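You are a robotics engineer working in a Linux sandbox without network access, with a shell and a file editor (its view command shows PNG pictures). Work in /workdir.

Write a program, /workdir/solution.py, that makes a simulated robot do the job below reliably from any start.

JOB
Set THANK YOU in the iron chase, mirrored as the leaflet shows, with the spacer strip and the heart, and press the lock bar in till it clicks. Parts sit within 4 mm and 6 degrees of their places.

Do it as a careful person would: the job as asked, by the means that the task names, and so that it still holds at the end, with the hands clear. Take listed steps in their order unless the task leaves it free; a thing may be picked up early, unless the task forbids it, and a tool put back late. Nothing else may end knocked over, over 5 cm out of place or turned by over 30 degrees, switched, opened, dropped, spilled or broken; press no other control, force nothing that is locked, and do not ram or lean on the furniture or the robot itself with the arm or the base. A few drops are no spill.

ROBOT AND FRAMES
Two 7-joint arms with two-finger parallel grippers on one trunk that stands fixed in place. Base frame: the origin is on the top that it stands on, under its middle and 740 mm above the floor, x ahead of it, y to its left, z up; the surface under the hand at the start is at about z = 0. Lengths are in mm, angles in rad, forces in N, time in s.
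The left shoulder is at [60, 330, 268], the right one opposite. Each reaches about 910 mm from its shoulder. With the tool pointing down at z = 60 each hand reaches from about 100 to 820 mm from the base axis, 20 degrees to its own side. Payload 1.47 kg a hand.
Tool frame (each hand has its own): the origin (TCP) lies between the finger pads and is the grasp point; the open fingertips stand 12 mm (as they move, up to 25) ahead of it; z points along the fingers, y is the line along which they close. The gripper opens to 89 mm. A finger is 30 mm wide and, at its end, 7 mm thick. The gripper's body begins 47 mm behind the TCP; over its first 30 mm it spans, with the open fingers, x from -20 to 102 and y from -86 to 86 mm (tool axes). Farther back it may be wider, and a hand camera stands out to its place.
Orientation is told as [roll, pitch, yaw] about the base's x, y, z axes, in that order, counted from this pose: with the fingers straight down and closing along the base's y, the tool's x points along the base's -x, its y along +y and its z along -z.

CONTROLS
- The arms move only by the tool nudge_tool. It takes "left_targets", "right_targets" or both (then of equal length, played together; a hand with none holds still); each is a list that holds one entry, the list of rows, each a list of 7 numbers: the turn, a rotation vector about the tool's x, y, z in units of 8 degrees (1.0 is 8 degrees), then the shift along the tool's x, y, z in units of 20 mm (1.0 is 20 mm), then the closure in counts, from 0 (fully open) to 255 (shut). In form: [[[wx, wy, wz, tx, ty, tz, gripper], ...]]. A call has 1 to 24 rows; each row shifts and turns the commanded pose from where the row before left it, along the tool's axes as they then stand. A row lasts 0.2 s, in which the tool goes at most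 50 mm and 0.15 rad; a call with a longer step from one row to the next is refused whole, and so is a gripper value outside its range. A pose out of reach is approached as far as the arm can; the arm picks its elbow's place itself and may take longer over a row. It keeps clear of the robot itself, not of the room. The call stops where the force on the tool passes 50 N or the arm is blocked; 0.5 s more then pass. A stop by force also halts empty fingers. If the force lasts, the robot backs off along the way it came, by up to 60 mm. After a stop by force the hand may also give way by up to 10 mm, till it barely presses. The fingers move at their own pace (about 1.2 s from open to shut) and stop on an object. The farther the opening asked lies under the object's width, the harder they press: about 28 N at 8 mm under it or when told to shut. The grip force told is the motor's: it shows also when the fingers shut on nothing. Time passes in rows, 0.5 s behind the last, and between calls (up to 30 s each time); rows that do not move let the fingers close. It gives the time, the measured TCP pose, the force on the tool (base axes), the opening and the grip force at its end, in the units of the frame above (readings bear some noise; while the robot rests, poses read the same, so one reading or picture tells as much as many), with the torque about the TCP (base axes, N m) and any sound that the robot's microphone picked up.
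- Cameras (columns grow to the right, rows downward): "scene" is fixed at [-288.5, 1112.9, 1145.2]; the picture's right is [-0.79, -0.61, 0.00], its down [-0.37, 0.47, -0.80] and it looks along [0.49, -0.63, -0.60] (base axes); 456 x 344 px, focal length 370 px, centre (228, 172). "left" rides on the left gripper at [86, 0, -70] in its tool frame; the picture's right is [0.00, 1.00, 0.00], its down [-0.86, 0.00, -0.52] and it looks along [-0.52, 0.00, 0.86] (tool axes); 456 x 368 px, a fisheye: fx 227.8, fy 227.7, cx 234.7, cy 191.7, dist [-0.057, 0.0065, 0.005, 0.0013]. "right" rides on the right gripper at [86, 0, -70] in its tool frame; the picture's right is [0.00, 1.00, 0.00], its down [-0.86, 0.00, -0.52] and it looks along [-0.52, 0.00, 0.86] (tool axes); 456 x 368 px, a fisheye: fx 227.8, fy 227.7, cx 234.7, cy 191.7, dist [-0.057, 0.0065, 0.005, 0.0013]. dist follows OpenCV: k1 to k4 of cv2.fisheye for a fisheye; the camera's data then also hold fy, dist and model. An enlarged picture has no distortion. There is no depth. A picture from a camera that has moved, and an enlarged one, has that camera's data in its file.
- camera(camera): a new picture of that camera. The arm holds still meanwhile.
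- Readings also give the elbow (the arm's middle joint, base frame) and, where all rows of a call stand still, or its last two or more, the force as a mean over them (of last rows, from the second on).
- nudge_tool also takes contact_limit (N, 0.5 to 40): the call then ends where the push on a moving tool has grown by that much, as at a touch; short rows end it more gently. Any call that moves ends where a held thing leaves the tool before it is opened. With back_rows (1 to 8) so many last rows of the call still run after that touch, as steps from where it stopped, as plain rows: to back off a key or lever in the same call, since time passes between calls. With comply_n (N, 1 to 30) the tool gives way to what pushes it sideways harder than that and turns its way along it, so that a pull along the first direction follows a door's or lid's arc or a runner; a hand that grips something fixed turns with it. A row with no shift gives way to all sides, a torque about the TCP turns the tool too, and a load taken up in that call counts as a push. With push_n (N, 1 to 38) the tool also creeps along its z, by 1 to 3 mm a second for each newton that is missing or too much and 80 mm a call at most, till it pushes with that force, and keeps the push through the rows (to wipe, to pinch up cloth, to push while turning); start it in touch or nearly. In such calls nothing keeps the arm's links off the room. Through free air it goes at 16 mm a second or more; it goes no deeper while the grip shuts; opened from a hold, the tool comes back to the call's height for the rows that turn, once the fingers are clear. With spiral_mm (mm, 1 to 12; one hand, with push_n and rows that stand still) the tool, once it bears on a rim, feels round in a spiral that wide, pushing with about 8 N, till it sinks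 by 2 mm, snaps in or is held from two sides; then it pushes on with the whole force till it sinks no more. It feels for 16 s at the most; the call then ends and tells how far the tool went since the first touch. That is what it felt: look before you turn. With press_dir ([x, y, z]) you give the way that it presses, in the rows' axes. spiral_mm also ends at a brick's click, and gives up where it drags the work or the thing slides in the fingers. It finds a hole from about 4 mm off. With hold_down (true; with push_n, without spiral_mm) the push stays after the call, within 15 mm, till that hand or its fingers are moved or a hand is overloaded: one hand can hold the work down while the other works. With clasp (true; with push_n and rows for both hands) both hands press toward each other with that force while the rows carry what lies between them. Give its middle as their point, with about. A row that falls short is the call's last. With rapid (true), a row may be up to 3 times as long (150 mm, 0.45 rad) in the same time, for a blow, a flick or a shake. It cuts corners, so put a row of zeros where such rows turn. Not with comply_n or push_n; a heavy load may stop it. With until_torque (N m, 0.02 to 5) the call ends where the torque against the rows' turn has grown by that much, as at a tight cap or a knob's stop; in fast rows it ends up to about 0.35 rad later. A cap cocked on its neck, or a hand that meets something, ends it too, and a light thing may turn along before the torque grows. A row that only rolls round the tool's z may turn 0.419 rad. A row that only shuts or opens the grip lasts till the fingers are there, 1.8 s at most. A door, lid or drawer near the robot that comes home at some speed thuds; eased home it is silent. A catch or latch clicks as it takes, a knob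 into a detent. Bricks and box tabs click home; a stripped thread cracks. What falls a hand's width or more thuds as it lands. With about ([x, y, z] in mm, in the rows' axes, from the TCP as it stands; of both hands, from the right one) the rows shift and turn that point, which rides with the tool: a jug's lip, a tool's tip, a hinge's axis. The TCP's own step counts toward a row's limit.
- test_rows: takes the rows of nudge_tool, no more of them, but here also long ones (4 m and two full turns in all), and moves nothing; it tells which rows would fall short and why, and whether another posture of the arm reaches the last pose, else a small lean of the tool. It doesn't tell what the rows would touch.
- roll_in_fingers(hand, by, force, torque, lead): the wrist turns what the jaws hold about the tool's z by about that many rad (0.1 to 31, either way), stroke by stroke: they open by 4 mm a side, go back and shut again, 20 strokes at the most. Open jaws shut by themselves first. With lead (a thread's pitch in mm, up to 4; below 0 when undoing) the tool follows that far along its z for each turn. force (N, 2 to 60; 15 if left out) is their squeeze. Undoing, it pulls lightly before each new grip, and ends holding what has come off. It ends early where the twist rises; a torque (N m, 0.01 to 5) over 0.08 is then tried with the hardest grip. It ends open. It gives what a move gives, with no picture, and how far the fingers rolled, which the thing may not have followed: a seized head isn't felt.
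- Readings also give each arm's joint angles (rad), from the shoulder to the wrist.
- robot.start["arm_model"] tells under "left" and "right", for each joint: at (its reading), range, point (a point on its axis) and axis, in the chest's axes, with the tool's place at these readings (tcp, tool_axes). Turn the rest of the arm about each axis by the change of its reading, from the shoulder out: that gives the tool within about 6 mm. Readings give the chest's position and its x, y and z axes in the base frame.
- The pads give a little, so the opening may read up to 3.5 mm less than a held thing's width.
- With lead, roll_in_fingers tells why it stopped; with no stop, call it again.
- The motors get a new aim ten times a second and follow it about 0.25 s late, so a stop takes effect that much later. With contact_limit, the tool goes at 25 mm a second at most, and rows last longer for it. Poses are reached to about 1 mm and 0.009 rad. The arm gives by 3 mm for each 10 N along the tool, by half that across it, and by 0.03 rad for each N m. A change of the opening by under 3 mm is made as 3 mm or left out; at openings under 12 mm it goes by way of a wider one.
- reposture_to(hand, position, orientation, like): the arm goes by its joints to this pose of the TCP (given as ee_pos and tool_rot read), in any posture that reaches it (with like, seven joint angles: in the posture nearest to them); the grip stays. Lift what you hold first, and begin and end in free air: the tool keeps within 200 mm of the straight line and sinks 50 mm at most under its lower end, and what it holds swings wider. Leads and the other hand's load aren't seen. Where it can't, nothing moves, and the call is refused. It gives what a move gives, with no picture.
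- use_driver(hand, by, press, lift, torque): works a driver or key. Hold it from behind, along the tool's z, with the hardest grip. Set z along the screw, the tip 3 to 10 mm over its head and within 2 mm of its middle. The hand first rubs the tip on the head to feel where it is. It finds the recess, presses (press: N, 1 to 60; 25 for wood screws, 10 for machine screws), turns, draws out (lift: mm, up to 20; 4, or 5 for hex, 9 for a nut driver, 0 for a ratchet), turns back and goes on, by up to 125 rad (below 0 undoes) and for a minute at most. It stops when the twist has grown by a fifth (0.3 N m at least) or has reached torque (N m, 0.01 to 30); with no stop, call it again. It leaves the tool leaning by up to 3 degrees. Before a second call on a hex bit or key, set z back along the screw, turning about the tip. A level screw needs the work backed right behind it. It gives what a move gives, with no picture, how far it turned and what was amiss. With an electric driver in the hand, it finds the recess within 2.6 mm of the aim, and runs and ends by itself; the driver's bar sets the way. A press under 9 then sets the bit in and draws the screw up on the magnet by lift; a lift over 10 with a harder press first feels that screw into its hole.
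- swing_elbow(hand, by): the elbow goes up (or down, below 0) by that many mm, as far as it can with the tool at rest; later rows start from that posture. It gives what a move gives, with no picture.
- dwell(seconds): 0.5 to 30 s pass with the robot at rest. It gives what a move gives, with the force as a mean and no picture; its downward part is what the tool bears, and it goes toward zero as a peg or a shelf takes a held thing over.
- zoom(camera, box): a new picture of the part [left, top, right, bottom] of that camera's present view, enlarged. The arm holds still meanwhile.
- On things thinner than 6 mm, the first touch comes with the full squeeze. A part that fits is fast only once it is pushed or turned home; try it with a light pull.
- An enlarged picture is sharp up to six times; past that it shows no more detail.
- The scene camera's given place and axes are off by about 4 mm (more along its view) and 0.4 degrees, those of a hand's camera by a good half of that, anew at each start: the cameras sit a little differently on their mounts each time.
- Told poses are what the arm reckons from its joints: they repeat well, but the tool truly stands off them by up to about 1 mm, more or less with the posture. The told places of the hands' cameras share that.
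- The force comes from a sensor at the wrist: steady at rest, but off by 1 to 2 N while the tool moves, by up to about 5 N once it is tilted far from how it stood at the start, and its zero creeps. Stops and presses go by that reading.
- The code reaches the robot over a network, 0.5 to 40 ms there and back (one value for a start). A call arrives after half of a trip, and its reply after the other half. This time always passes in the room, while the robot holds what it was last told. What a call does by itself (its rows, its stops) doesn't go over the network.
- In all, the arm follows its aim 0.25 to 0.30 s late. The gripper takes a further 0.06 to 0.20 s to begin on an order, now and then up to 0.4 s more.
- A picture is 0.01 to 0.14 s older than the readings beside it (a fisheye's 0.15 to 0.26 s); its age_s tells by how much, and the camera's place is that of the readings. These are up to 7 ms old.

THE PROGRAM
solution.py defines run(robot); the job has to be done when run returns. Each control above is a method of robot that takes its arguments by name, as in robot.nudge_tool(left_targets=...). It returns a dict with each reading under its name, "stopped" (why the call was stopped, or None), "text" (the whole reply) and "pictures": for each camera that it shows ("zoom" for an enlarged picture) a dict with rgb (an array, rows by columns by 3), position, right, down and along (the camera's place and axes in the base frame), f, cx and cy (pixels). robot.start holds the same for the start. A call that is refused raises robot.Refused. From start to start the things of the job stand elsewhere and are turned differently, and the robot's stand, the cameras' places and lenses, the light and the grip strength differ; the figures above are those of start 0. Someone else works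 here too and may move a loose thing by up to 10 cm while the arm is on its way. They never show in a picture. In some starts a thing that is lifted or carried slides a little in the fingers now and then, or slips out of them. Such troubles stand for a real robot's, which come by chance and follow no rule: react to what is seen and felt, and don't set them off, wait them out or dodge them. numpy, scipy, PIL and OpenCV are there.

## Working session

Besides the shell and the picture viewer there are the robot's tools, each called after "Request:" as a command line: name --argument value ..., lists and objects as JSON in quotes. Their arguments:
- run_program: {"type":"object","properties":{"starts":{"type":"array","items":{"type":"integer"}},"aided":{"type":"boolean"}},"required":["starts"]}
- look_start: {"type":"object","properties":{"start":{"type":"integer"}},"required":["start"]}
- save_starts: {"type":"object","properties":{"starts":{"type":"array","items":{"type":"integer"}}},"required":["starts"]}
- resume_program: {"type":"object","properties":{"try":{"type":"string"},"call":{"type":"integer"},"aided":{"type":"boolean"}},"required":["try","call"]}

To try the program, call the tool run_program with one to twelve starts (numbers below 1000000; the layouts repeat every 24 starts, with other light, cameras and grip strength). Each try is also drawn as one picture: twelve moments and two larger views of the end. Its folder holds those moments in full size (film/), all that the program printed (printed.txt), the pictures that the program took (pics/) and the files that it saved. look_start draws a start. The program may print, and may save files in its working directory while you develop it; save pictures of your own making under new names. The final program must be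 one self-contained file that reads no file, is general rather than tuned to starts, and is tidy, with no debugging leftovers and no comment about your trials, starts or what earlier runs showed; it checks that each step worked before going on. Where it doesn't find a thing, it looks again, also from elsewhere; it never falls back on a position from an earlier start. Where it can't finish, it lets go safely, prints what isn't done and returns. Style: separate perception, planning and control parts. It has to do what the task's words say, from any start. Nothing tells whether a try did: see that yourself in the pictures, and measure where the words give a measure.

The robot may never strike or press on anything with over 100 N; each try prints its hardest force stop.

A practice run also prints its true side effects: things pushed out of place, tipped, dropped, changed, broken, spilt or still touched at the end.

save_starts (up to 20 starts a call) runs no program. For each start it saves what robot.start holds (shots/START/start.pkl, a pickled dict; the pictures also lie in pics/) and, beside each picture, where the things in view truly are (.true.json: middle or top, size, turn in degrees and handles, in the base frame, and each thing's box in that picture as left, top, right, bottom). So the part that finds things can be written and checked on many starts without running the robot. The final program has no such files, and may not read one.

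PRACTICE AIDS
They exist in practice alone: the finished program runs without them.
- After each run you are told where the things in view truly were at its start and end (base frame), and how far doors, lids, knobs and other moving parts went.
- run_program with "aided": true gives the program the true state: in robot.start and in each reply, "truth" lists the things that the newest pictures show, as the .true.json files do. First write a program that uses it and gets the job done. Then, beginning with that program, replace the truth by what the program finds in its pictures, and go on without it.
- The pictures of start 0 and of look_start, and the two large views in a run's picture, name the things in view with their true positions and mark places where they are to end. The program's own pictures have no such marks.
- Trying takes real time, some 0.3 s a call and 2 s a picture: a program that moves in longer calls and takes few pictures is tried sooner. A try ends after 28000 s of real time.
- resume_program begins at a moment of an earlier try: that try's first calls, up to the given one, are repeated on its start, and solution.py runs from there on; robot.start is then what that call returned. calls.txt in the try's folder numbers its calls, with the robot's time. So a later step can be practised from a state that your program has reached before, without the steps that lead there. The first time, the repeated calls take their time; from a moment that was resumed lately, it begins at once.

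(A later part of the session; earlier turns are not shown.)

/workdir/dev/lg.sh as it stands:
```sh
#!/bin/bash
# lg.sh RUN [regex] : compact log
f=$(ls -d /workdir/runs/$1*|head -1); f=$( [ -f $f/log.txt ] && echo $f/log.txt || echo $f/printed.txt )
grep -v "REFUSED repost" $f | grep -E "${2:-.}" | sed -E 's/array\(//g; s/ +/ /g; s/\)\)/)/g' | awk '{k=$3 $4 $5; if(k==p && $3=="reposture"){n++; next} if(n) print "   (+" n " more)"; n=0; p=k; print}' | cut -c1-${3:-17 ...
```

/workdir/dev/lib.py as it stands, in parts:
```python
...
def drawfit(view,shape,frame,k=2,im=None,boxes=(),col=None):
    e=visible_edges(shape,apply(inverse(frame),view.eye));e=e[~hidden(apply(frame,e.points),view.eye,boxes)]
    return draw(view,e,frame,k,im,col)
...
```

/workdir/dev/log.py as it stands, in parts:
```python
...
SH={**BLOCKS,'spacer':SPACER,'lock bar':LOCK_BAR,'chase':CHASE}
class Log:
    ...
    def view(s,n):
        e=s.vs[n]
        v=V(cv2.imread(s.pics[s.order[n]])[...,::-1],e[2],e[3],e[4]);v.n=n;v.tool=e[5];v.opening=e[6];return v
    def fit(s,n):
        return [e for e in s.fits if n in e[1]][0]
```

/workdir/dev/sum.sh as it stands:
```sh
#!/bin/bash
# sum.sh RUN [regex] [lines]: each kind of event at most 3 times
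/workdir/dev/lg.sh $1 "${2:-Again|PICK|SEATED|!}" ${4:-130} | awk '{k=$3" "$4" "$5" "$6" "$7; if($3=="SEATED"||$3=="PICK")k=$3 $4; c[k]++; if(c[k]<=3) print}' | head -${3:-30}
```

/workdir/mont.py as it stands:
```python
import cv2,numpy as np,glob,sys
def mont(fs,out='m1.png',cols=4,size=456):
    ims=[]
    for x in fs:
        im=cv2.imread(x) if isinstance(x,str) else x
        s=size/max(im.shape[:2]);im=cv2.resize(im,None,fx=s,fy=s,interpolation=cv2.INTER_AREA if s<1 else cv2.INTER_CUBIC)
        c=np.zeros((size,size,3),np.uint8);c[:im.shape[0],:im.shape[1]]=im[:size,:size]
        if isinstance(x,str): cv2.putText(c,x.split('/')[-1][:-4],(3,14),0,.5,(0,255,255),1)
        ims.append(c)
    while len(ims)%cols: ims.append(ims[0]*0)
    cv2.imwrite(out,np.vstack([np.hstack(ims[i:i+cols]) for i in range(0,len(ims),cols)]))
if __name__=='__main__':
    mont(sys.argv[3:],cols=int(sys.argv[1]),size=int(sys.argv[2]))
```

```bash
cd /workdir; for s in 13 19 6 12; do echo == $s; dev/sum.sh 020_start$s 'Again|REFUSED|TEST|!|False|reposture|real' 40 200; done
```

```text
== 13
#36 80s plan T right 0 4.1 False
#42 91s PICK T right open 56.0 tuck 0 grasp [-4.1 0. 24.9] [-0.85 0. -0.52] goal False
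#48 103s ! nudge_ stopped in row 24 (right hand): the held thing left the tool; the commanded pose is now the measured one [0.1, -0.2, -0.1]
#48 103s Again: the T slipped out.
#56 109s plan T right 0 4.1 False
#61 121s PICK T right open 56.0 tuck 0 grasp [-4.1 0. 24.9] [-0.85 0. -0.52] goal False
#72 134s sink True to 8.8 False ([-4.4, -2.8, 8.8]), [0., 0., 1.])
#85 152s plan H right 0 3.6 False
#90 158s PICK H right open 56.0 tuck 0 grasp [-1.8 0. 25.9] [0.96 0. 0.3 ] goal False
#102 179s sink True to 2.3 False ([-4.9, -2.9, 2.8]), [ 0., -0., 0.])
#114 191s plan A right 0 10.2 False
#120 202s PICK A right open 56.0 tuck 0 grasp [-0.1 0. 24.9] [-0.85 0. -0.52] goal False
#132 221s sink True to 9.8 False ([-4.8, -3.4, 9.5]), [-0., 0., 1.])
#140 232s TEST right hand would fall short: row 8, 9 (row 8: joint 1, 2 at its end (1 is at the shoulder); short by 10.0 mm and 0.157 rad; another posture of the arm reaches the last pose)
#141 232s TEST right hand would fall short: row 8, 9, 10 (row 8: the arm would meet the robot's body; short by 6.0 mm and 0.227 rad; another posture of the arm reaches the last pose)
#147 239s plan N right 0 6.1 False
#149 244s TEST right hand would fall short: row 19 (row 19: the arm would meet the robot's body; short by 24.0 mm and 0.0 rad; another posture of the arm reaches the last pose)
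#149 244s Again: the arm does not get there.
#149 244s plan N right 0 6.1 False
#150 244s Again: the arm does not get there.
#150 244s plan N right 0 6.6 False
#155 251s PICK N right open 56.0 tuck 0 grasp [-7.1 0. 24.9] [0.85 0. 0.52] goal False
#167 265s sink True to 6.8 False ([-5.2, -2.7, 6.6]), [-0., 0., 0.])
#179 278s plan K right 0 1.7 False
#184 285s PICK K right open 56.0 tuck 0 grasp [-5. 0. 25.2] [1. 0. 0.] goal False
#195 299s sink True to 17.0 False ([-6.3, -3.3, 17.2]), [-0., -0., 0.])
#198 306s sink True to 1.8 False ([ 0.5, -3.8, 2.5]), [0., 0., 0.])
#210 317s plan spacer right 0 2.2 False
#217 325s PICK spacer right open 23.0 tuck 0 grasp [-0.8 0. 22. ] [-0.85 0. -0.52] goal False
#230 341s sink True to 15.0 False ([ -3.8, -16.2, 14.1]), [-0., 0., 0.])
#233 347s sink False to 0.3 True ([ -0.2, -15.8, 4.1]), [-0., -0., -0.])
#241 352s sink True to 15.0 False ([ -3.7, -16.3, 15.2]), [-0., -0., 0.])
#244 358s sink False to 0.3 True ([ 0.4, -16.1, 4.3]), [-1., -0., 0.])
#252 363s sink True to 15.0 False ([ -2.9, -15.8, 15.8]), [-0., 0., -0.])
#255 369s sink False to 0.3 True ([ 0.1, -15.3, 4.6]), [-1., 0., 0.])
#257 371s Again: the spacer does not go in.
#270 398s reposture right True -1 [ 194. -723. 255.] [-1.3 -0.5 0. 2.6 -3. 0. -0.9] d0.07 [109.]
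   (+4 more)
#279 412s plan spacer right 0 2.2 False
#285 418s PICK spacer right open 23.0 tuck 0 grasp [-0.8 0. 22. ] [-0.85 0. -0.52] goal False
== 19
#37 70s plan T left 0 5.7 False
#46 87s PICK T left open 56.0 tuck 0 grasp [-5. 0. 25.2] [-1. 0. 0.] goal False
#58 108s sink True to 3.8 False ([-3.6, -3.5, 3.2]), [-0., 0., 0.])
#70 122s plan H left 0 2.2 False
#75 126s PICK H left open 56.0 tuck 0 grasp [-12. 0. 25.2] [-1. 0. 0.] goal False
#86 141s sink True to 4.3 False ([-4.7, -3.1, 4.7]), [-0., 1., -0.])
#98 155s plan A left 0 2.9 False
#104 166s PICK A left open 56.0 tuck 0 grasp [-8.8 0. 25.9] [-0.96 0. -0.3 ] goal False
#108 172s ! nudge_ stopped in row 4 (left hand): the held thing left the tool; the commanded pose is now the measured one [-0.5, 0.6, -0.2]
#108 172s Again: the A slipped out.
#116 177s plan A left 0 2.9 False
#121 193s PICK A left open 56.0 tuck 0 grasp [-8.8 0. 25.9] [-0.96 0. -0.3 ] goal False
#134 211s sink True to 5.8 False ([-5.1, -3.5, 7.5]), [-0., 1., -0.])
#169 269s plan N right 0 1.6 False
#174 275s PICK N right open 56.0 tuck 0 grasp [-5. 0. 25.2] [1. 0. 0.] goal False
#186 291s sink True to 2.3 False ([-4.1, -2.3, 3.6]), [ 0., -0., -0.])
#198 303s plan K left 0 0.9 False
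#207 320s PICK K left open 56.0 tuck 0 grasp [-5. 0. 25.2] [-1. 0. 0.] goal False
#218 336s sink True to 17.0 False ([-5.4, -3.3, 16.4]), [-0., 1., -0.])
#221 342s sink True to 3.3 False ([-0.1, -2.8, 3.9]), [-0., 0., -0.])
#233 354s plan spacer left 0 0.4 False
#239 361s PICK spacer left open 23.0 tuck 0 grasp [-0. 0. 22.5] [-1. 0. 0.] goal False
#252 375s sink True to 15.0 False ([ -3.1, -17.3, 14.2]), [-0., 1., -0.])
#255 380s sink True to 0.3 False ([ -2. , -18. , 1.2]), [0., 0., 2.])
#276 407s plan Y left 0 0.6 False
#282 416s PICK Y left open 56.0 tuck 0 grasp [ 0. 0. 25.2] [-1. 0. 0.] goal False
#287 424s Again: the fingers missed the Y.
#295 428s plan Y left 0 0.6 False
#300 440s PICK Y left open 56.0 tuck 0 grasp [ 0. 0. 25.2] [-1. 0. 0.] goal False
#311 454s sink False to 8.3 True ([-4.5, -3.7, 18.6]), [-0., 1., 1.])
#318 459s sink False to 8.8 True ([-4. , -2.8, 18.7]), [0., 1., 1.])
#325 464s sink False to 8.8 True ([-4.6, -3. , 19. ]), [0., 0., 1.])
#327 466s Again: the Y does not go in.
#339 482s plan Y left 0 0.6 False
#344 486s PICK Y left open 56.0 tuck 0 grasp [ 0. 0. 25.2] [-1. 0. 0.] goal False
#355 499s sink False to 9.3 True ([-4.2, -2.9, 18.3]), [0., 0., 1.])
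#362 504s sink False to 8.8 True ([-4.2, -3.2, 18.4]), [0., 0., 1.])
#369 509s sink False to 9.8 True ([-4.3, -3. , 19.1]), [0., 0., 1.])
#371 511s Again: the Y does not go in.
#399 545s sink False to 8.3 True ([-3.8, -2.8, 18.7]), [0., 1., 1.])
== 6
#36 74s plan T right 0 5.4 False
#40 83s ! nudge_ right hand out of reach, approached as far as the arm can: row 4 (row 4: joint 1 at its end (1 is at the shoulder); short by 18.0 mm and 0.052 rad) [0.2, -0.1, 0.0]
#40 83s Again: the arm was held up.
#42 85s TEST right hand would fall short: row 13, 14, 15, 16, 17, 18, 19 (row 13: joint 1 at its end (1 is at the shoulder); short by 11.0 mm and 0.349 rad; another posture of the arm reaches the last
#43 85s TEST right hand would fall short: row 2, 3, 4, 5, 6, 7, 8, 9, 10, 11, 12, 13, 14, 15, 16, 17, 18, 19 (row 2: joint 1 at its end (1 is at the shoulder); short by 7.0 mm and 0.122 rad; another p
#43 85s Again: the arm does not get there.
#44 85s TEST right hand would fall short: row 10, 11, 12, 13, 14 (row 10: joint 1 at its end (1 is at the shoulder); short by 4.0 mm and 0.035 rad; another posture of the arm reaches the last pose)
#44 85s Again: the arm does not get there.
#46 89s Again: the arm does not get there.
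#73 134s plan T right 0 4.8 False
#81 149s PICK T right open 56.0 tuck 0 grasp [-4.1 0. 24.9] [0.85 0. 0.52] goal False
#93 167s sink True to 8.8 False ([-4.5, -3. , 8.6]), [-0., -0., -0.])
#106 179s plan H right 0 4.3 False
#112 191s PICK H right open 56.0 tuck 0 grasp [-1.8 0. 25.9] [0.96 0. 0.3 ] goal False
#124 212s sink True to 7.3 False ([-6.1, -3.5, 7.7]), [-0., -0., 2.])
#136 222s plan A right 0 3.4 False
#142 232s PICK A right open 56.0 tuck 0 grasp [-4.8 0. 25.9] [-0.96 0. -0.3 ] goal False
#154 251s sink True to 4.8 False ([-9.8, -3. , 5.1]), [ 0., -0., 0.])
#167 270s plan N right 0 2.6 False
#173 280s PICK N right open 56.0 tuck 0 grasp [-1.8 0. 25.9] [-0.96 0. -0.3 ] goal False
#185 296s sink True to 7.3 False ([-7.4, -2.6, 7.6]), [ 0., -0., -0.])
#198 314s plan K right 0 2.3 False
#205 329s PICK K right open 56.0 tuck 0 grasp [-5. 0. 25.2] [-1. 0. 0.] goal False
#217 347s sink True to 17.0 False ([-4.7, -2.8, 16.8]), [ 0., -0., 0.])
#220 352s sink True to 2.8 False ([ 0.7, -4.1, 2.8]), [ 1., -1., 1.])
#233 368s plan spacer right 0 3.5 False
#239 374s PICK spacer right open 23.0 tuck 0 grasp [-19.2 0. 23.1] [-0.96 0. -0.3 ] goal False
#252 390s sink True to 15.0 False ([ -3.9, -15.9, 15.5]), [ 0., -0., 0.])
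#255 395s sink True to 0.3 False ([ 0.2, -15.8, 0.9]), [-0., -0., 0.])
#277 421s plan Y right 0 6.2 False
#283 434s PICK Y right open 56.0 tuck 0 grasp [-10.1 0. 24.9] [-0.85 0. -0.52] goal False
#295 450s sink True to 12.8 False ([-4.9, -2.8, 12.4]), [-0., -0., 0.])
#308 467s plan O right 0 5.1 False
#313 474s PICK O right open 56.0 tuck 1 grasp [-4.1 0. 24.9] [-0.85 0. -0.52] goal False
#319 484s ! nudge_ stopped in row 13 (right hand): the held thing left the tool; the commanded pose is now the measured one [0.0, -0.5, -0.2]
#319 484s Again: the O slipped out.
#326 491s plan O right 0 5.0 False
#332 503s PICK O right open 56.0 tuck 0 grasp [-4.1 0. 24.9] [-0.85 0. -0.52] goal False
#337 510s Again: the fingers missed the O.
#345 515s plan O right 0 5.0 False
== 12
#37 78s plan T left 0 5.1 False
#44 93s measure T False 0.27 (162.8,423.4,11.7 y110.0 T0.1) true(119,427,10.3 y-137 T0) vs guess [13.67 -24.23 7.08 r[ 2. -16.7 -129.1]]
#44 93s Again: the T is not where it was.
#59 123s TEST left hand would fall short: row 8, 9, 10, 11, 12, 13, 14, 15, 16, 17, 18, 19 (row 8: joint 4 at its end (1 is at the shoulder); short by 20.0 mm and 0.279 rad; another posture of the arm
#60 123s TEST left hand would fall short: row 14, 15, 16, 17, 18, 19 (row 14: the arm would meet the robot's body; short by 5.0 mm and 0.07 rad; another posture of the arm reaches the last pose)
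#60 123s Again: the arm does not get there.
#60 123s plan T left -1 12.4 False
#63 129s reposture left True 0 [187. 805. 384.] [-1.3 -0.5 0. 2.6 0.3 0. 1.9] d0.06 [166.]
   (+4 more)
#69 138s TEST left hand would fall short: row 12, 17, 19 (row 12: the arm would meet the robot's body; short by 9.0 mm and 0.105 rad; another posture of the arm reaches the last pose)
#70 138s Again: the arm does not get there.
#73 144s reposture left True -1 [206. 722. 258.] [-1.3 -0.5 0. 2.6 -2.8 0. -0.4] d0.02 [111.]
   (+4 more)
#93 180s plan T right 0 0.7 False
#96 187s reposture left True 1 [149. 742. 262.] [-1.3 -0.5 0. 2.6 2.6 0. 0.3] d0.03 [116.]
   (+4 more)
#108 208s PICK T right open 56.0 tuck 0 grasp [ 2. 0. 25.2] [1. 0. 0.] goal False
#119 225s sink True to 4.3 False ([-3.5, -2.7, 5. ]), [-0., -0., 0.])
#131 237s plan H right 0 0.9 False
#136 244s PICK H right open 56.0 tuck 0 grasp [-5. 0. 25.2] [1. 0. 0.] goal False
#148 260s sink True to 3.3 False ([-5.7, -3.6, 5.5]), [-0., -0., -0.])
#160 272s plan A right 0 0.8 False
#164 277s plan A right 0 1.3 False
#168 279s PICK A right open 56.0 tuck 0 grasp [-12. 0. 25.2] [-1. 0. 0.] goal False
#180 299s sink True to 3.8 False ([-3.9, -2.7, 4.7]), [-0., -0., -0.])
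#193 318s plan N right 0 0.9 False
#198 326s PICK N right open 56.0 tuck 0 grasp [-5. 0. 25.2] [1. 0. 0.] goal False
#209 340s sink True to 3.3 False ([-4.3, -3. , 3.4]), [-0., -0., 1.])
#221 353s plan K left 1 16.4 False
#227 368s reposture left True 0 [210. 799. 385.] [-1.3 -0.5 0. 2.6 -0.1 0. 0. ] d0.03 [172.]
#233 377s Again: the arm does not get there.
#236 383s reposture left True 1 [158. 737. 258.] [-1.3 -0.5 0. 2.6 2.8 0. 0.4] d0.01 [112.]
#257 423s plan K left 0 0.9 False
#260 431s reposture left True -1 [235. 721. 272.] [-1.3 -0.5 0. 2.6 -2.4 0. 1.3] d0.03 [126.]
#269 443s PICK K left open 56.0 tuck 0 grasp [-5. 0. 25.2] [-1. 0. 0.] goal False
#281 460s sink True to 17.0 False ([-4.6, -2.8, 17.3]), [ 0., -0., 1.])
#284 465s sink True to 4.8 False ([-0. , -2.8, 4.8]), [ 0., -1., 2.])
#296 477s plan spacer left 0 1.4 False
#302 485s PICK spacer left open 23.0 tuck 0 grasp [-0. 0. 22.5] [-1. 0. 0.] goal False
#315 499s sink True to 15.0 False ([ -3.5, -16.9, 15.3]), [-0., -1., 1.])
```

```bash
cd /workdir; for s in 1 13 19 6 12; do echo == $s; grep -E 'Again|measure .* False|held .* False|chase .* False' runs/020_start$s/log.txt | awk '{k=$3" "$4" "$5" "$6" "$7; c[k]++; if(c[k]<=3) print}' | cut -c1-150; done
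```

```text
== 1
#95 161s Again: the T slipped out.
#143 231s Again: the H slipped out.
#158 256s measure H False 0.95 (374.4,117.3,18.3 y156.4 T0.1) true(375,117,18.4 y156 T0) vs guess [3.33 -1.97 0.56 r[ 0.1 -0.1  0.1]]
#158 256s Again: the H is not where it was.
#325 501s Again: the arm was held up.
#387 587s Again: the Y slipped out.
#400 610s Again: the Y does not lie flat in its slot.
#423 650s measure Y False 0.98 (375.9,-0.5,17.8 y-0.5 T0.2) true(375,0,18.4 y0 T0) vs guess [1.33 0.40 0.05 r[ 0.1 -0.1  0. ]]
#423 650s Again: the Y is not where it was.
#580 848s Again: the A does not lie flat in its slot.
#580 848s Again: no way to take the A.
#592 871s Again: the A does not lie flat in its slot.
#592 871s Again: no way to take the A.
#605 893s Again: the A does not lie flat in its slot.
#605 893s Again: no way to take the A.
== 13
#48 103s Again: the T slipped out.
#149 244s Again: the arm does not get there.
#150 244s Again: the arm does not get there.
#257 371s Again: the spacer does not go in.
#325 466s Again: the spacer does not go in.
#410 589s chase hover 0.94 False true(172,-492,18.0 y179 T0) [3.57 -1.82 -0.04 r[ 0.  -0.  -0.3]]
#410 589s Again: the chase is not where it was.
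#490 714s Again: the arm does not get there.
#583 863s Again: the heart slipped out.
#635 919s Again: the A does not lie flat in its slot.
#635 919s Again: no way to take the A.
#650 954s Again: the A does not lie flat in its slot.
#650 954s Again: no way to take the A.
#660 997s measure A False 0.30 (136.2,-390.4,18.0 y-171.9 T88.6) true(171,-526,22.4 y179 T0) vs guess [2.98 3.22 2.91 r[   0.   -16.6 -179.1]]
#660 997s Again: the A is not where it was.
#668 1001s Again: no way to take the A.
#683 1051s Again: the A does not lie flat in its slot.
#727 1200s measure A False 0.27 (120.0,-416.0,17.8 y94.1 T89.2) true(171,-526,22.4 y179 T0) vs guess [2.70 2.84 3.47 r[ -7.   -0.9 179.8]]
#727 1200s Again: the A is not where it was.
== 19
#108 172s Again: the A slipped out.
#287 424s Again: the fingers missed the Y.
#327 466s Again: the Y does not go in.
#371 511s Again: the Y does not go in.
#415 557s Again: the Y does not go in.
#968 1149s measure Y False 0.98 (373.3,-0.4,18.3 y0.4 T0.4) true(374,1,18.4 y0 T0) vs guess [-1.16 -0.04 0.10 r[ 0.3 -0.5  0.1]]
#968 1149s Again: the Y is not where it was.
== 6
#40 83s Again: the arm was held up.
#43 85s Again: the arm does not get there.
#44 85s Again: the arm does not get there.
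#46 89s Again: the arm does not get there.
#319 484s Again: the O slipped out.
#337 510s Again: the fingers missed the O.
#444 640s Again: the A does not lie flat in its slot.
#444 640s Again: no way to take the A.
#455 670s Again: the A does not lie flat in its slot.
#455 670s Again: no way to take the A.
#462 681s Again: no way to take the A.
== 12
#44 93s measure T False 0.27 (162.8,423.4,11.7 y110.0 T0.1) true(119,427,10.3 y-137 T0) vs guess [13.67 -24.23 7.08 r[   2.   -16.7 -129.1]]
#44 93s Again: the T is not where it was.
#60 123s Again: the arm does not get there.
#70 138s Again: the arm does not get there.
#233 377s Again: the arm does not get there.
#486 727s Again: the K does not lie flat in its slot.
#486 727s Again: no way to take the K.
#505 763s Again: the K does not lie flat in its slot.
#505 763s Again: no way to take the K.
#522 793s Again: the K does not lie flat in its slot.
#522 793s Again: no way to take the K.
#642 956s Again: the H does not lie flat in its slot.
```

```bash
cd /workdir; for s in 1 13 6 12; do echo == $s; grep -B3 -E 'Again: the . does not lie flat' runs/020_start$s/log.txt | grep -E 'measure|chase' | head -8 | cut -c1-170; done; echo; grep -E 'SEATED' runs/020_start1/log.txt | cut -c1-120; cat dev/v.py dev/t15.py dev/lib.py dev/log.py dev/st.py
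```

```text
== 1
#395 592s world [487. 182. 605.] chase (191.5,100.1,16.7 y-7.2 T0.4) missing [] off []
#399 610s chase above 0.86 (190.9,99.7,17.3 y-7.0 T1.2) true(190,101,18.0 y-7 T0) [-0.49 -0.52 0.56 r[1.  0.2 0.2]]
#400 610s measure Y True 0.88 (230.3,74.0,21.7 y-25.8 T0.9) true(230,75,22.4 y-26 T0) vs guess [-14.66 -3.74 0.19 r[ -0.3  -0.4 -18.8]]
#579 848s measure N True 0.91 (165.6,137.5,19.3 y172.6 T3.1) true(166,139,22.4 y173 T0) vs guess [-1.44 1.08 -1.94 r[  4.6  -2.  179.4]]
#580 848s measure A True 0.80 (194.8,133.2,23.4 y-6.6 T5.9) true(195,135,22.4 y-7 T0) vs guess [-1.36 0.33 2.05 r[3.5 4.8 0.2]]
#587 855s world [487. 182. 605.] chase (190.9,99.0,16.7 y-6.9 T0.4) missing [] off [('lock bar', '(183.3,53.4,21.4 y173.3 T179.6)', 'true(447,456,16.0 y100 T90)')]
#591 871s chase above 0.89 (193.0,100.3,16.8 y-7.0 T0.6) true(190,101,18.0 y-7 T0) [1.87 1.61 0.16 r[-0.3 -0.4 -0.1]]
#592 871s measure A True 0.83 (198.6,134.2,24.1 y-7.7 T6.4) true(195,135,22.4 y-7 T0) vs guess [0.39 0.09 2.74 r[ 4.7 -3.8 -0.5]]
== 13
#634 919s measure N True 0.88 (200.5,-528.1,22.0 y178.8 T0.8) true(200,-526,22.4 y179 T0) vs guess [-0.16 0.09 -0.23 r[-0.1  0.1 -0.4]]
#635 919s measure A True 0.73 (172.7,-526.2,28.2 y179.8 T9.7) true(171,-526,22.4 y179 T0) vs guess [-1.95 -1.38 6.24 r[2.7 8.5 0.4]]
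#644 930s world [ 487. -142.  286.] chase (172.5,-493.5,17.2 y179.1 T0.7) missing [] off []
#649 954s chase above 0.92 (172.7,-493.5,17.1 y179.2 T0.7) true(172,-492,18.0 y179 T0) [-0.13 0.01 -0.10 r[ 0. -0.  0.]]
#650 954s measure A True 0.79 (172.3,-527.8,24.8 y179.8 T7.9) true(171,-526,22.4 y179 T0) vs guess [-1.36 0.18 2.91 r[4.1 5.9 0.4]]
#677 1024s world [ 487. -142.  286.] chase (172.7,-493.5,17.1 y179.2 T0.7) missing [] off [('lock bar', '(176.8,-446.3,21.8 y179.2 T179.2)', 'true(308,47,16.0 y85 T90)')]
#682 1051s chase above 0.91 (172.3,-493.8,17.0 y179.1 T0.7) true(172,-492,18.0 y179 T0) [0.33 0.27 -0.16 r[-0.6 -0.  -0. ]]
#683 1051s measure A True 0.80 (172.0,-528.0,25.1 y-179.8 T9.2) true(171,-526,22.4 y179 T0) vs guess [-1.44 0.03 3.75 r[6.9 5.7 0.7]]
== 6
#443 640s measure N True 0.87 (168.7,-539.1,23.1 y167.3 T4.6) true(169,-538,22.4 y-13 T4) vs guess [-0.54 0.34 0.04 r[-0.2 -0.1 -0.3]]
#444 640s measure A True 0.75 (137.7,-532.9,25.3 y166.0 T11.6) true(141,-532,20.4 y167 T4) vs guess [1.36 0.86 4.80 r[ 10.6 -10.6  -0.7]]
#450 648s world [ 493. -233.  190.] chase (148.4,-499.3,16.5 y167.6 T4.7) missing [] off []
#454 670s chase above 0.94 (148.0,-499.4,16.7 y167.6 T4.7) true(149,-499,17.0 y167 T4) [0.33 0.19 0.15 r[-0.1  0.  -0. ]]
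#455 670s measure A True 0.68 (141.1,-532.1,24.8 y167.8 T10.1) true(141,-532,20.4 y167 T4) vs guess [-2.16 -0.79 3.95 r[1.5 5.4 0.3]]
== 12
#485 727s measure spacer True 0.85 (236.1,168.2,19.3 y102.4 T0.6) true(235,168,21.0 y-77 T0) vs guess [0.45 0.59 0.00 r[ 0.  0. -0.]]
#486 727s measure K True 0.78 (224.4,108.5,24.1 y102.8 T1.7) true(223,106,22.4 y103 T0) vs guess [0.56 -0.59 4.18 r[-1.6 -0.6  0.4]]
#500 737s world [536. 129. 550.] chase (245.2,169.8,15.7 y102.4 T0.6) missing [] off []
#504 763s chase above 0.94 (244.8,169.7,16.5 y102.6 T0.8) true(244,169,18.0 y103 T0) [0.06 0.37 0.81 r[ 0.  -0.1  0.2]]
#505 763s measure K True 0.80 (224.2,108.6,24.7 y103.0 T2.3) true(223,106,22.4 y103 T0) vs guess [0.83 -0.68 4.11 r[-2.1 -0.9  0.3]]
#517 768s world [536. 129. 550.] chase (244.8,169.7,16.5 y102.6 T0.8) missing [] off []
#521 793s chase above 0.94 (244.5,169.7,16.5 y102.5 T0.8) true(244,169,18.0 y103 T0) [-0.02 0.30 -0.00 r[-0.1 -0.  -0.1]]
#522 793s measure K True 0.76 (224.3,108.8,25.4 y103.0 T2.5) true(223,106,22.4 y103 T0) vs guess [0.95 -1.17 4.83 r[-2.5 -0.7  0.4]]

#130 205s SEATED T misfit 0.09 [-0.69 -0.63 -0.05 r[ 0.  -0.1 -0.2]]
#199 309s SEATED H misfit 0.11 [-0.48 -0.97 -0.28 r[0.3 0.3 0.1]]
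#231 356s SEATED A misfit 0.59 [-0.53 0.98 -0.22 r[ 3.3  0.8 -0.5]]
#282 433s SEATED N misfit 0.71 [-2.39 0.33 -2.31 r[2.4 3.3 0.7]]
#318 482s SEATED K misfit 0.34 [-0.92 -2.12 1.18 r[-0.1  0.3  1.2]]
#368 558s SEATED spacer misfit 0.02 [0.16 -0.16 -0.03 r[-0.  -0.   0.1]]
#463 702s SEATED Y misfit 0.16 [-1.09 -0.53 0.55 r[-0.1 -0.1  1.1]]
#491 736s SEATED O misfit 0.78 [0.75 -0.86 1.88 r[ 1.  -4.4 -0.5]]
#541 812s SEATED U misfit 0.28 [0.36 -1.08 0.98 r[0.  0.1 0. ]]
#572 848s SEATED heart misfit 0.57 [-0.41 0.06 1.99 r[ 0.2 -1.1  0.6]]
#573 848s SEATED U misfit 0.27 [-0.33 -0.69 0.95 r[0.  0.  0.1]]
#574 848s SEATED O misfit 0.52 [-0.05 0.43 1.81 r[ 1.3 -2.1  0.1]]
#575 848s SEATED Y misfit 0.14 [-0.39 -0.59 0.48 r[-0.1 -0.   0.1]]
#577 848s SEATED spacer misfit 0.04 [0.36 0.20 0.11 r[ 0.   0.  -0.1]]
#578 848s SEATED K misfit 0.15 [-1.39 0.32 0.47 r[-0.2  0.3 -0.1]]
#579 848s SEATED N misfit 0.55 [-1.44 1.08 -1.94 r[ 1.3  2.9 -0.5]]
#630 944s SEATED A misfit 0.87 [0.12 1.29 -2.26 r[ 4.  -3.  -0.4]]
from log import *
L=Log(sys.argv[1]);ims=[]
for n in map(int,sys.argv[2:]):
    e=L.fit(n)
    for k in e[1]:
        v=L.view(k); im=drawfit(v,SH[e[2]],e[3],k=2,boxes=e[6]); cv2.putText(im,f'{k} {e[0]} {e[2]} {e[4]:.2f}',(5,40),0,1.2,(0,0,255),3); ims.append(im)
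mont(ims,'/workdir/m1.png',4 if len(ims)>6 else 3 if len(ims)>4 else len(ims),400 if len(ims)>6 or len(ims)==4 else 500)
from log import *
class Cam(Camera):
    def __init__(s,L,n):
        s.v=[L.view(k) for k in L.fit(n)[1]]
    def close_views(s,*a): return s.v
    def own_boxes(s): return placed(s.v[0].tool, grown(finger_boxes(s.v[0].opening), 1.2)+ [box((-22, -90, -90), (22, 90, -46))])
def world(L,n):
    st=[s for s in pickle.load(open(L.dir+'/states.pkl','rb')) if s['n']<n][-1]
    w=World([np.array([60,330.]),np.array([60,-330.])]);w.mat,w.leaflet,w.chase=st['mat'],st['leaflet'],st['chase']
    w.loose={SH[k]:v for k,v in st['loose'].items()};w.seated={SH[k]:v for k,v in st['seated'].items()};return w,st
if __name__=='__main__':
  L=Log(sys.argv[1])
  for n in map(int,sys.argv[2:]):
    e=L.fit(n);w,_=world(L,n);t=time.time();F=Cam(L,n).measure(SH[e[2]],e[5],w.supports,w.things(SH[e[2]]))
    print(n,e[2],f'{e[4]:.2f}',show(e[3]),'->',F is not None and show(F),f'{time.time()-t:.1f}s')
import glob,pickle,sys,time,os,json
sys.path.insert(0,'/workdir')
from mont import mont
for f in sorted(glob.glob('/workdir/src/*.py')): exec(compile(open(f).read(),f,'exec'))
np.set_printoptions(precision=2,suppress=True,linewidth=170)
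def short(n):
    n=n.replace('letter ','').replace(' block','').replace('iron ','').replace(' strip','')
    return n.upper() if len(n)==1 else n
def draw(view,edges,frame,k=2,im=None,col=None):
    if im is None: im=cv2.resize(view.rgb.astype(np.uint8)[...,::-1].copy(),None,fx=k,fy=k,interpolation=cv2.INTER_CUBIC)
    if len(edges.points):
      for u,p in zip(view.project(apply(frame,edges.points)),edges.polar): cv2.circle(im,tuple(np.round((u+.5)*k-.5).astype(int).tolist()),max(1,k//2),col or((0,255,255) if p else (255,0,255)),-1)
    return im
def drawfit(view,shape,frame,k=2,im=None,boxes=(),col=None):
    e=visible_edges(shape,apply(inverse(frame),view.eye));e=e[~hidden(apply(frame,e.points),view.eye,boxes)]
    return draw(view,e,frame,k,im,col)
def truepose(t,shape):
    c=np.array(t['centre'])-[0,0,shape.relief/2]
    return pose(c,rotation(np.radians(t['yaw'])*Z))
def show(F):
    return f"({F[0,3]:.1f},{F[1,3]:.1f},{F[2,3]:.1f} y{np.degrees(heading(F)):.1f} T{np.degrees(np.arccos(np.clip(F[2,2],-1,1))):.1f})"
def survey_logs():
    out={}
    for f in sorted(glob.glob('/workdir/runs/0[01][09]_start*/log.pkl')):
        s=int(f.split('start')[1].split('/')[0]);L,T=pickle.load(open(f,'rb'))
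        me={st['side']:camera_mount_error(View(st['fingers']),st['tool'],st['opening']) for st in L if 'fingers' in st}
        out[s]=([[View(t,me[st['side']]) for t in st['tiles']] for st in L],{short(k):v for k,v in T.items()})
    return out
def bgr(a): return np.clip(a,0,255).astype(np.uint8)[...,::-1].copy()
from lib import *
class V(View):
    def __init__(s,rgb,frame,focal,centre):
        s.frame=frame;s.eye=frame[:3,3];s.focal=focal;s.centre=centre;s.rgb=np.asarray(rgb,np.float32);s.tones=np.sqrt(cv2.GaussianBlur(s.rgb,(0,0),0.8)+4)
SH={**BLOCKS,'spacer':SPACER,'lock bar':LOCK_BAR,'chase':CHASE}
class Log:
    def __init__(s,run):
        s.dir=glob.glob(f'/workdir/runs/{run}*')[0]
        s.L=pickle.load(open(s.dir+'/fits.pkl','rb'))
        s.vs={e[1]:e for e in s.L if e[0]=='view'}
        s.fits=[e for e in s.L if e[0]!='view']
        s.pics=sorted(glob.glob(s.dir+'/pics/*zoom*.png'))
        s.pics=s.pics[-len(s.vs):]; s.order={n:i for i,n in enumerate(sorted(s.vs))}
    def view(s,n):
        e=s.vs[n]
        v=V(cv2.imread(s.pics[s.order[n]])[...,::-1],e[2],e[3],e[4]);v.n=n;v.tool=e[5];v.opening=e[6];return v
    def fit(s,n):
        return [e for e in s.fits if n in e[1]][0]
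from lib import *
SH={**BLOCKS,'spacer':SPACER,'lock bar':LOCK_BAR,'chase':CHASE}
def state(run,n):
    S=pickle.load(open(glob.glob(f'/workdir/runs/{run}')[0]+'/states.pkl','rb'));st=[s for s in S if s['n']>=n][0]
    arms=[Arm(st['start'],k,t) for k in('left','right') for t in(0,1,-1)];w=World([a.base for a in arms[::3]]);un=lambda d:{SH[k]:v for k,v in d.items()}
    w.mat,w.leaflet,w.chase=st['mat'],st['leaflet'],st['chase'];w.loose,w.seated,w.lost=un(st['loose']),un(st['seated']),un(st['lost'])
    return w,Planner(w,arms),st
```

```bash
cd /workdir/dev; python3 - <<'E'
from log import *
ims=[]
for run,n in (('020_start1',580),('020_start13',635),('020_start6',444),('020_start12',486),('020_start1',423),('020_start1',158)):
    L=Log(run);e=L.fit(n);v=L.view(n);im=drawfit(v,SH[e[2]],e[3],k=2,boxes=e[6]);cv2.putText(im,f'{run} {n} {e[2]} {e[4]:.2f}',(5,40),0,1.2,(0,0,255),3);ims.append(im)
mont(ims,'/workdir/m1.png',3,520)
E
```

```text
Traceback (most recent call last):
  File "<stdin>", line 4, in <module>
  File "/workdir/dev/log.py", line 18, in fit
    return [e for e in s.fits if n in e[1]][0]
           ~~~~~~~~~~~~~~~~~~~~~~~~~~~~~~~~^^^
IndexError: list index out of range
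```

View /workdir/m1.png

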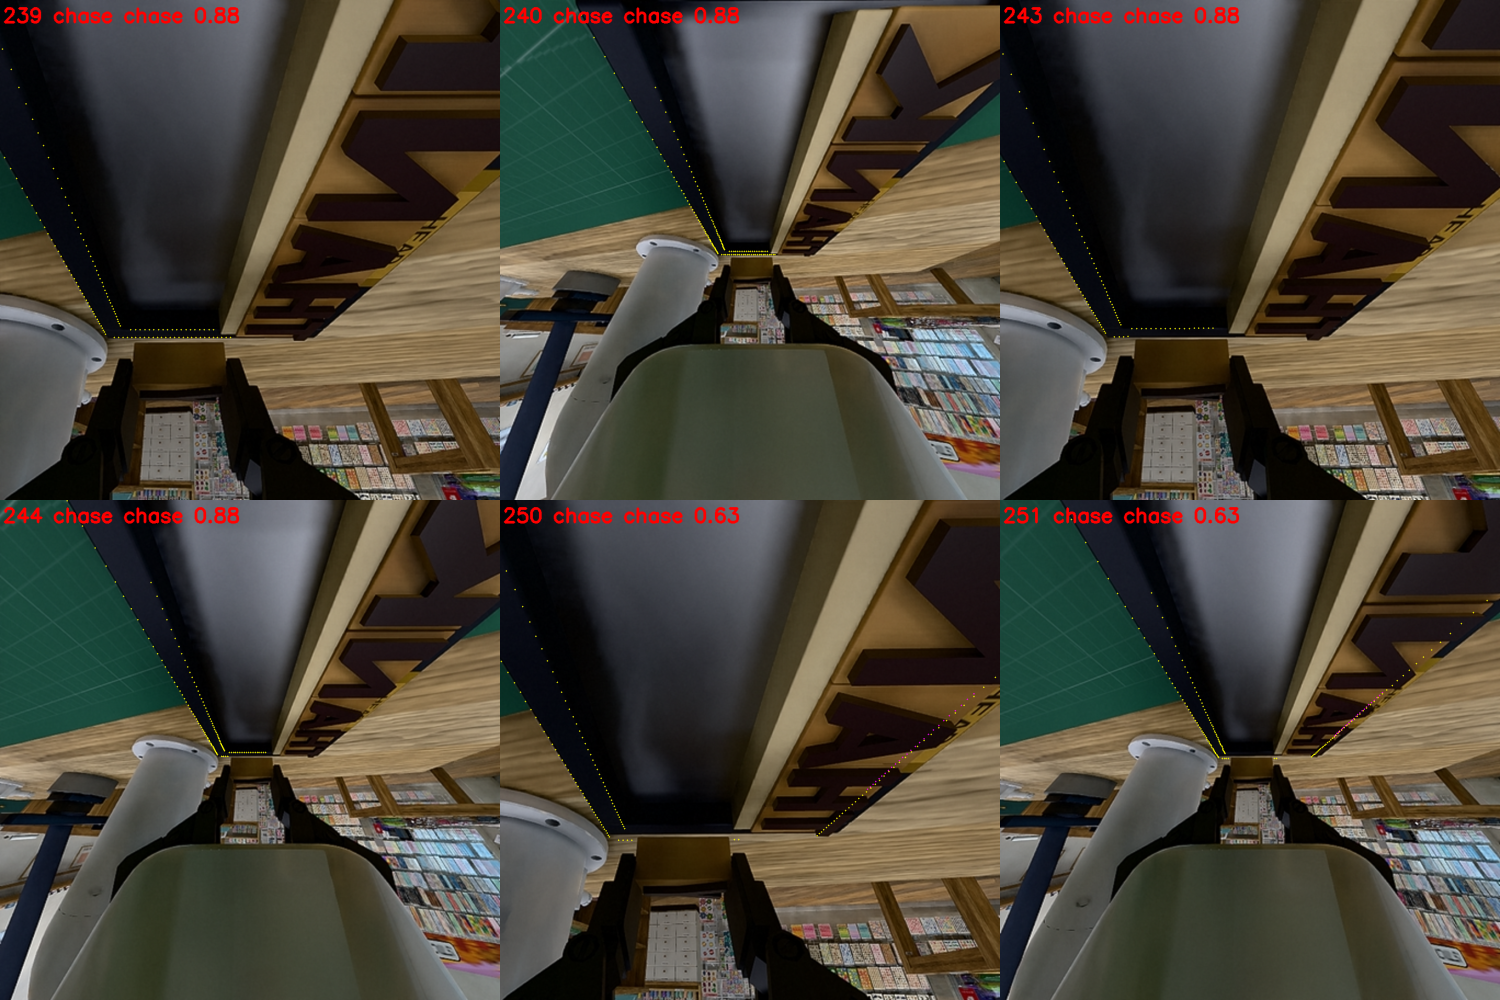

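```bash
cd /workdir/dev; sed -i "s|glob.glob(f'/workdir/runs/{run}\*')\[0\]|sorted(glob.glob(f'/workdir/runs/{run}*'),key=len)[0]|" log.py; cat > mv.py <<'E'
from log import *
ims=[]
a=sys.argv[1:]
for run,n in zip(a[::2],map(int,a[1::2])):
    L=Log(run);e=L.fit(n);v=L.view(n);im=drawfit(v,SH[e[2]],e[3],k=2,boxes=e[6]);cv2.putText(im,f'{run} {n} {e[2]} {e[4]:.2f}',(5,40),0,1.2,(0,0,255),3);ims.append(im)
mont(ims,'/workdir/m1.png',min(3,len(ims)),520)
E
python3 mv.py 020_start1 580 020_start13 635 020_start6 444 020_start12 486 020_start1 423 020_start1 158
```

```text
(no output)
```

View /workdir/m1.png

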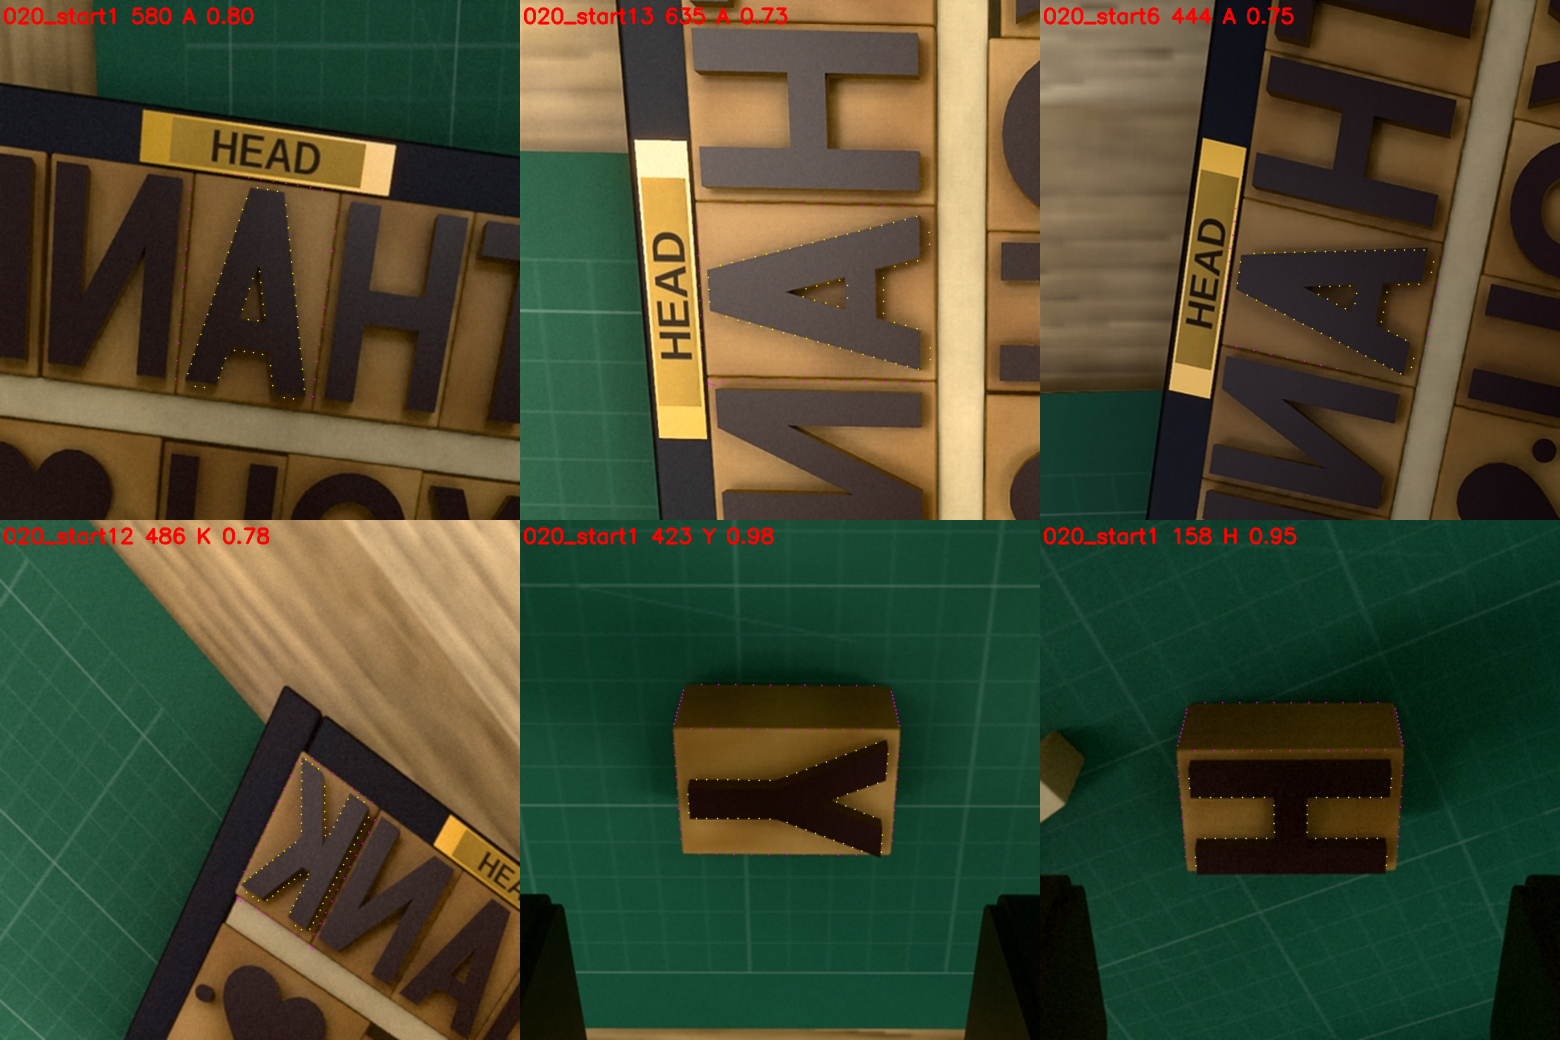

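```bash
cd /workdir; awk -F'[# ]' '$2>=240 && $2<=330' runs/020_start19/log.txt | cut -c1-170 | head -50
```

```text
#248 372s held spacer 0.68 [-2.50 -0.19 -2.74 r[ 0.  -1.  -0.1]] w8.6
#250 372s chase hover 0.90 (159.8,-25.4,16.9 y102.3 T5.2) true(159,-26,17.0 y102 T5) [0.77 0.12 0.33 r[0.  0.  0.1]]
#252 375s  sink True to 15.0 False (array([ -3.1, -17.3,  14.2]), array([-0.,  1., -0.]))
#253 377s  slide touch True (array([ -1.1, -17.9,  14.8]), array([ 0., -1.,  0.]))
#255 380s  sink True to 0.3 False (array([ -2. , -18. ,   1.2]), array([0., 0., 2.]))
#255 380s release spacer [-2.04 -17.95 1.21 r[ 0.  -0.1  0.2]] F [0.3 0.3 2.1]
#262 388s chase hover 0.80 (158.3,-26.3,16.6 y102.1 T5.2) true(159,-26,17.0 y102 T5) [-0.55 1.63 -0.12 r[-0.   0.  -0.2]]
#274 407s chase above 0.88 (159.4,-26.6,16.7 y102.3 T5.0) true(159,-26,17.0 y102 T5) [-0.51 -1.00 -0.04 r[0.2 0.3 0.2]]
#276 407s measure spacer True 0.85 (144.4,-30.1,18.9 y102.4 T5.0) true(166,-23,22.0 y-78 T5) vs guess [-0.29 6.51 0.02 r[ 0. -0.  0.]]
#276 407s SEATED spacer misfit 0.65 [-0.29 6.51 0.02 r[ 0. -0.  0.]]
#276 407s STATE Y
#276 407s  plan Y left 0 0.6 False
#281 416s measure Y True 0.97 (386.2,489.1,18.1 y158.1 T0.5) true(387,489,18.4 y158 T0) vs guess [-1.28 -1.36 0.09 r[ 0.3 -0.3 -0.1]]
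#282 416s PICK Y left open 56.0 tuck 0 grasp [ 0.   0.  25.2] [-1.  0.  0.] goal False
#287 424s Again: the fingers missed the Y.
#287 424s STATE Y
#295 428s world [487. 180. 605.] chase (159.4,-26.6,16.7 y102.3 T5.0) missing [] off []
#295 428s  plan Y left 0 0.6 False
#299 440s measure Y True 0.95 (360.8,534.8,18.2 y159.9 T0.5) true(361,535,18.4 y160 T0) vs guess [-0.70 -1.16 0.98 r[2.1 3.8 0.3]]
#300 440s PICK Y left open 56.0 tuck 0 grasp [ 0.   0.  25.2] [-1.  0.  0.] goal False
#307 451s held Y 0.94 [-0.99 -0.10 -0.58 r[-0.1 -0.3  0. ]] w42.1
#309 451s chase hover 0.86 (159.9,-25.6,16.6 y102.3 T5.0) true(159,-26,17.0 y102 T5) [0.82 -0.67 -0.11 r[-0. -0. -0.]]
#311 454s  sink False to 8.3 True (array([-4.5, -3.7, 18.6]), array([-0.,  1.,  1.]))
#314 456s held Y 0.93 [-0.50 0.28 0.15 r[-0.  0. -0.]] w42.1
#316 456s chase hover 0.85 (159.5,-25.9,16.6 y102.3 T5.0) true(159,-26,17.0 y102 T5) [-0.20 0.45 0.09 r[ 0. -0. -0.]]
#318 459s  sink False to 8.8 True (array([-4. , -2.8, 18.7]), array([0., 1., 1.]))
#321 461s held Y 0.94 [0.26 -0.33 0.24 r[-0.  -0.1 -0. ]] w42.1
#323 461s chase hover 0.84 (159.7,-25.7,16.7 y102.2 T5.0) true(159,-26,17.0 y102 T5) [0.20 -0.28 0.07 r[-0. -0. -0.]]
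#325 464s  sink False to 8.8 True (array([-4.6, -3. , 19. ]), array([0., 0., 1.]))
#327 466s Again: the Y does not go in.
#330 471s held Y 0.89 [-0.35 -0.73 -0.31 r[-0.1 -0.3  0. ]] w42.1
```

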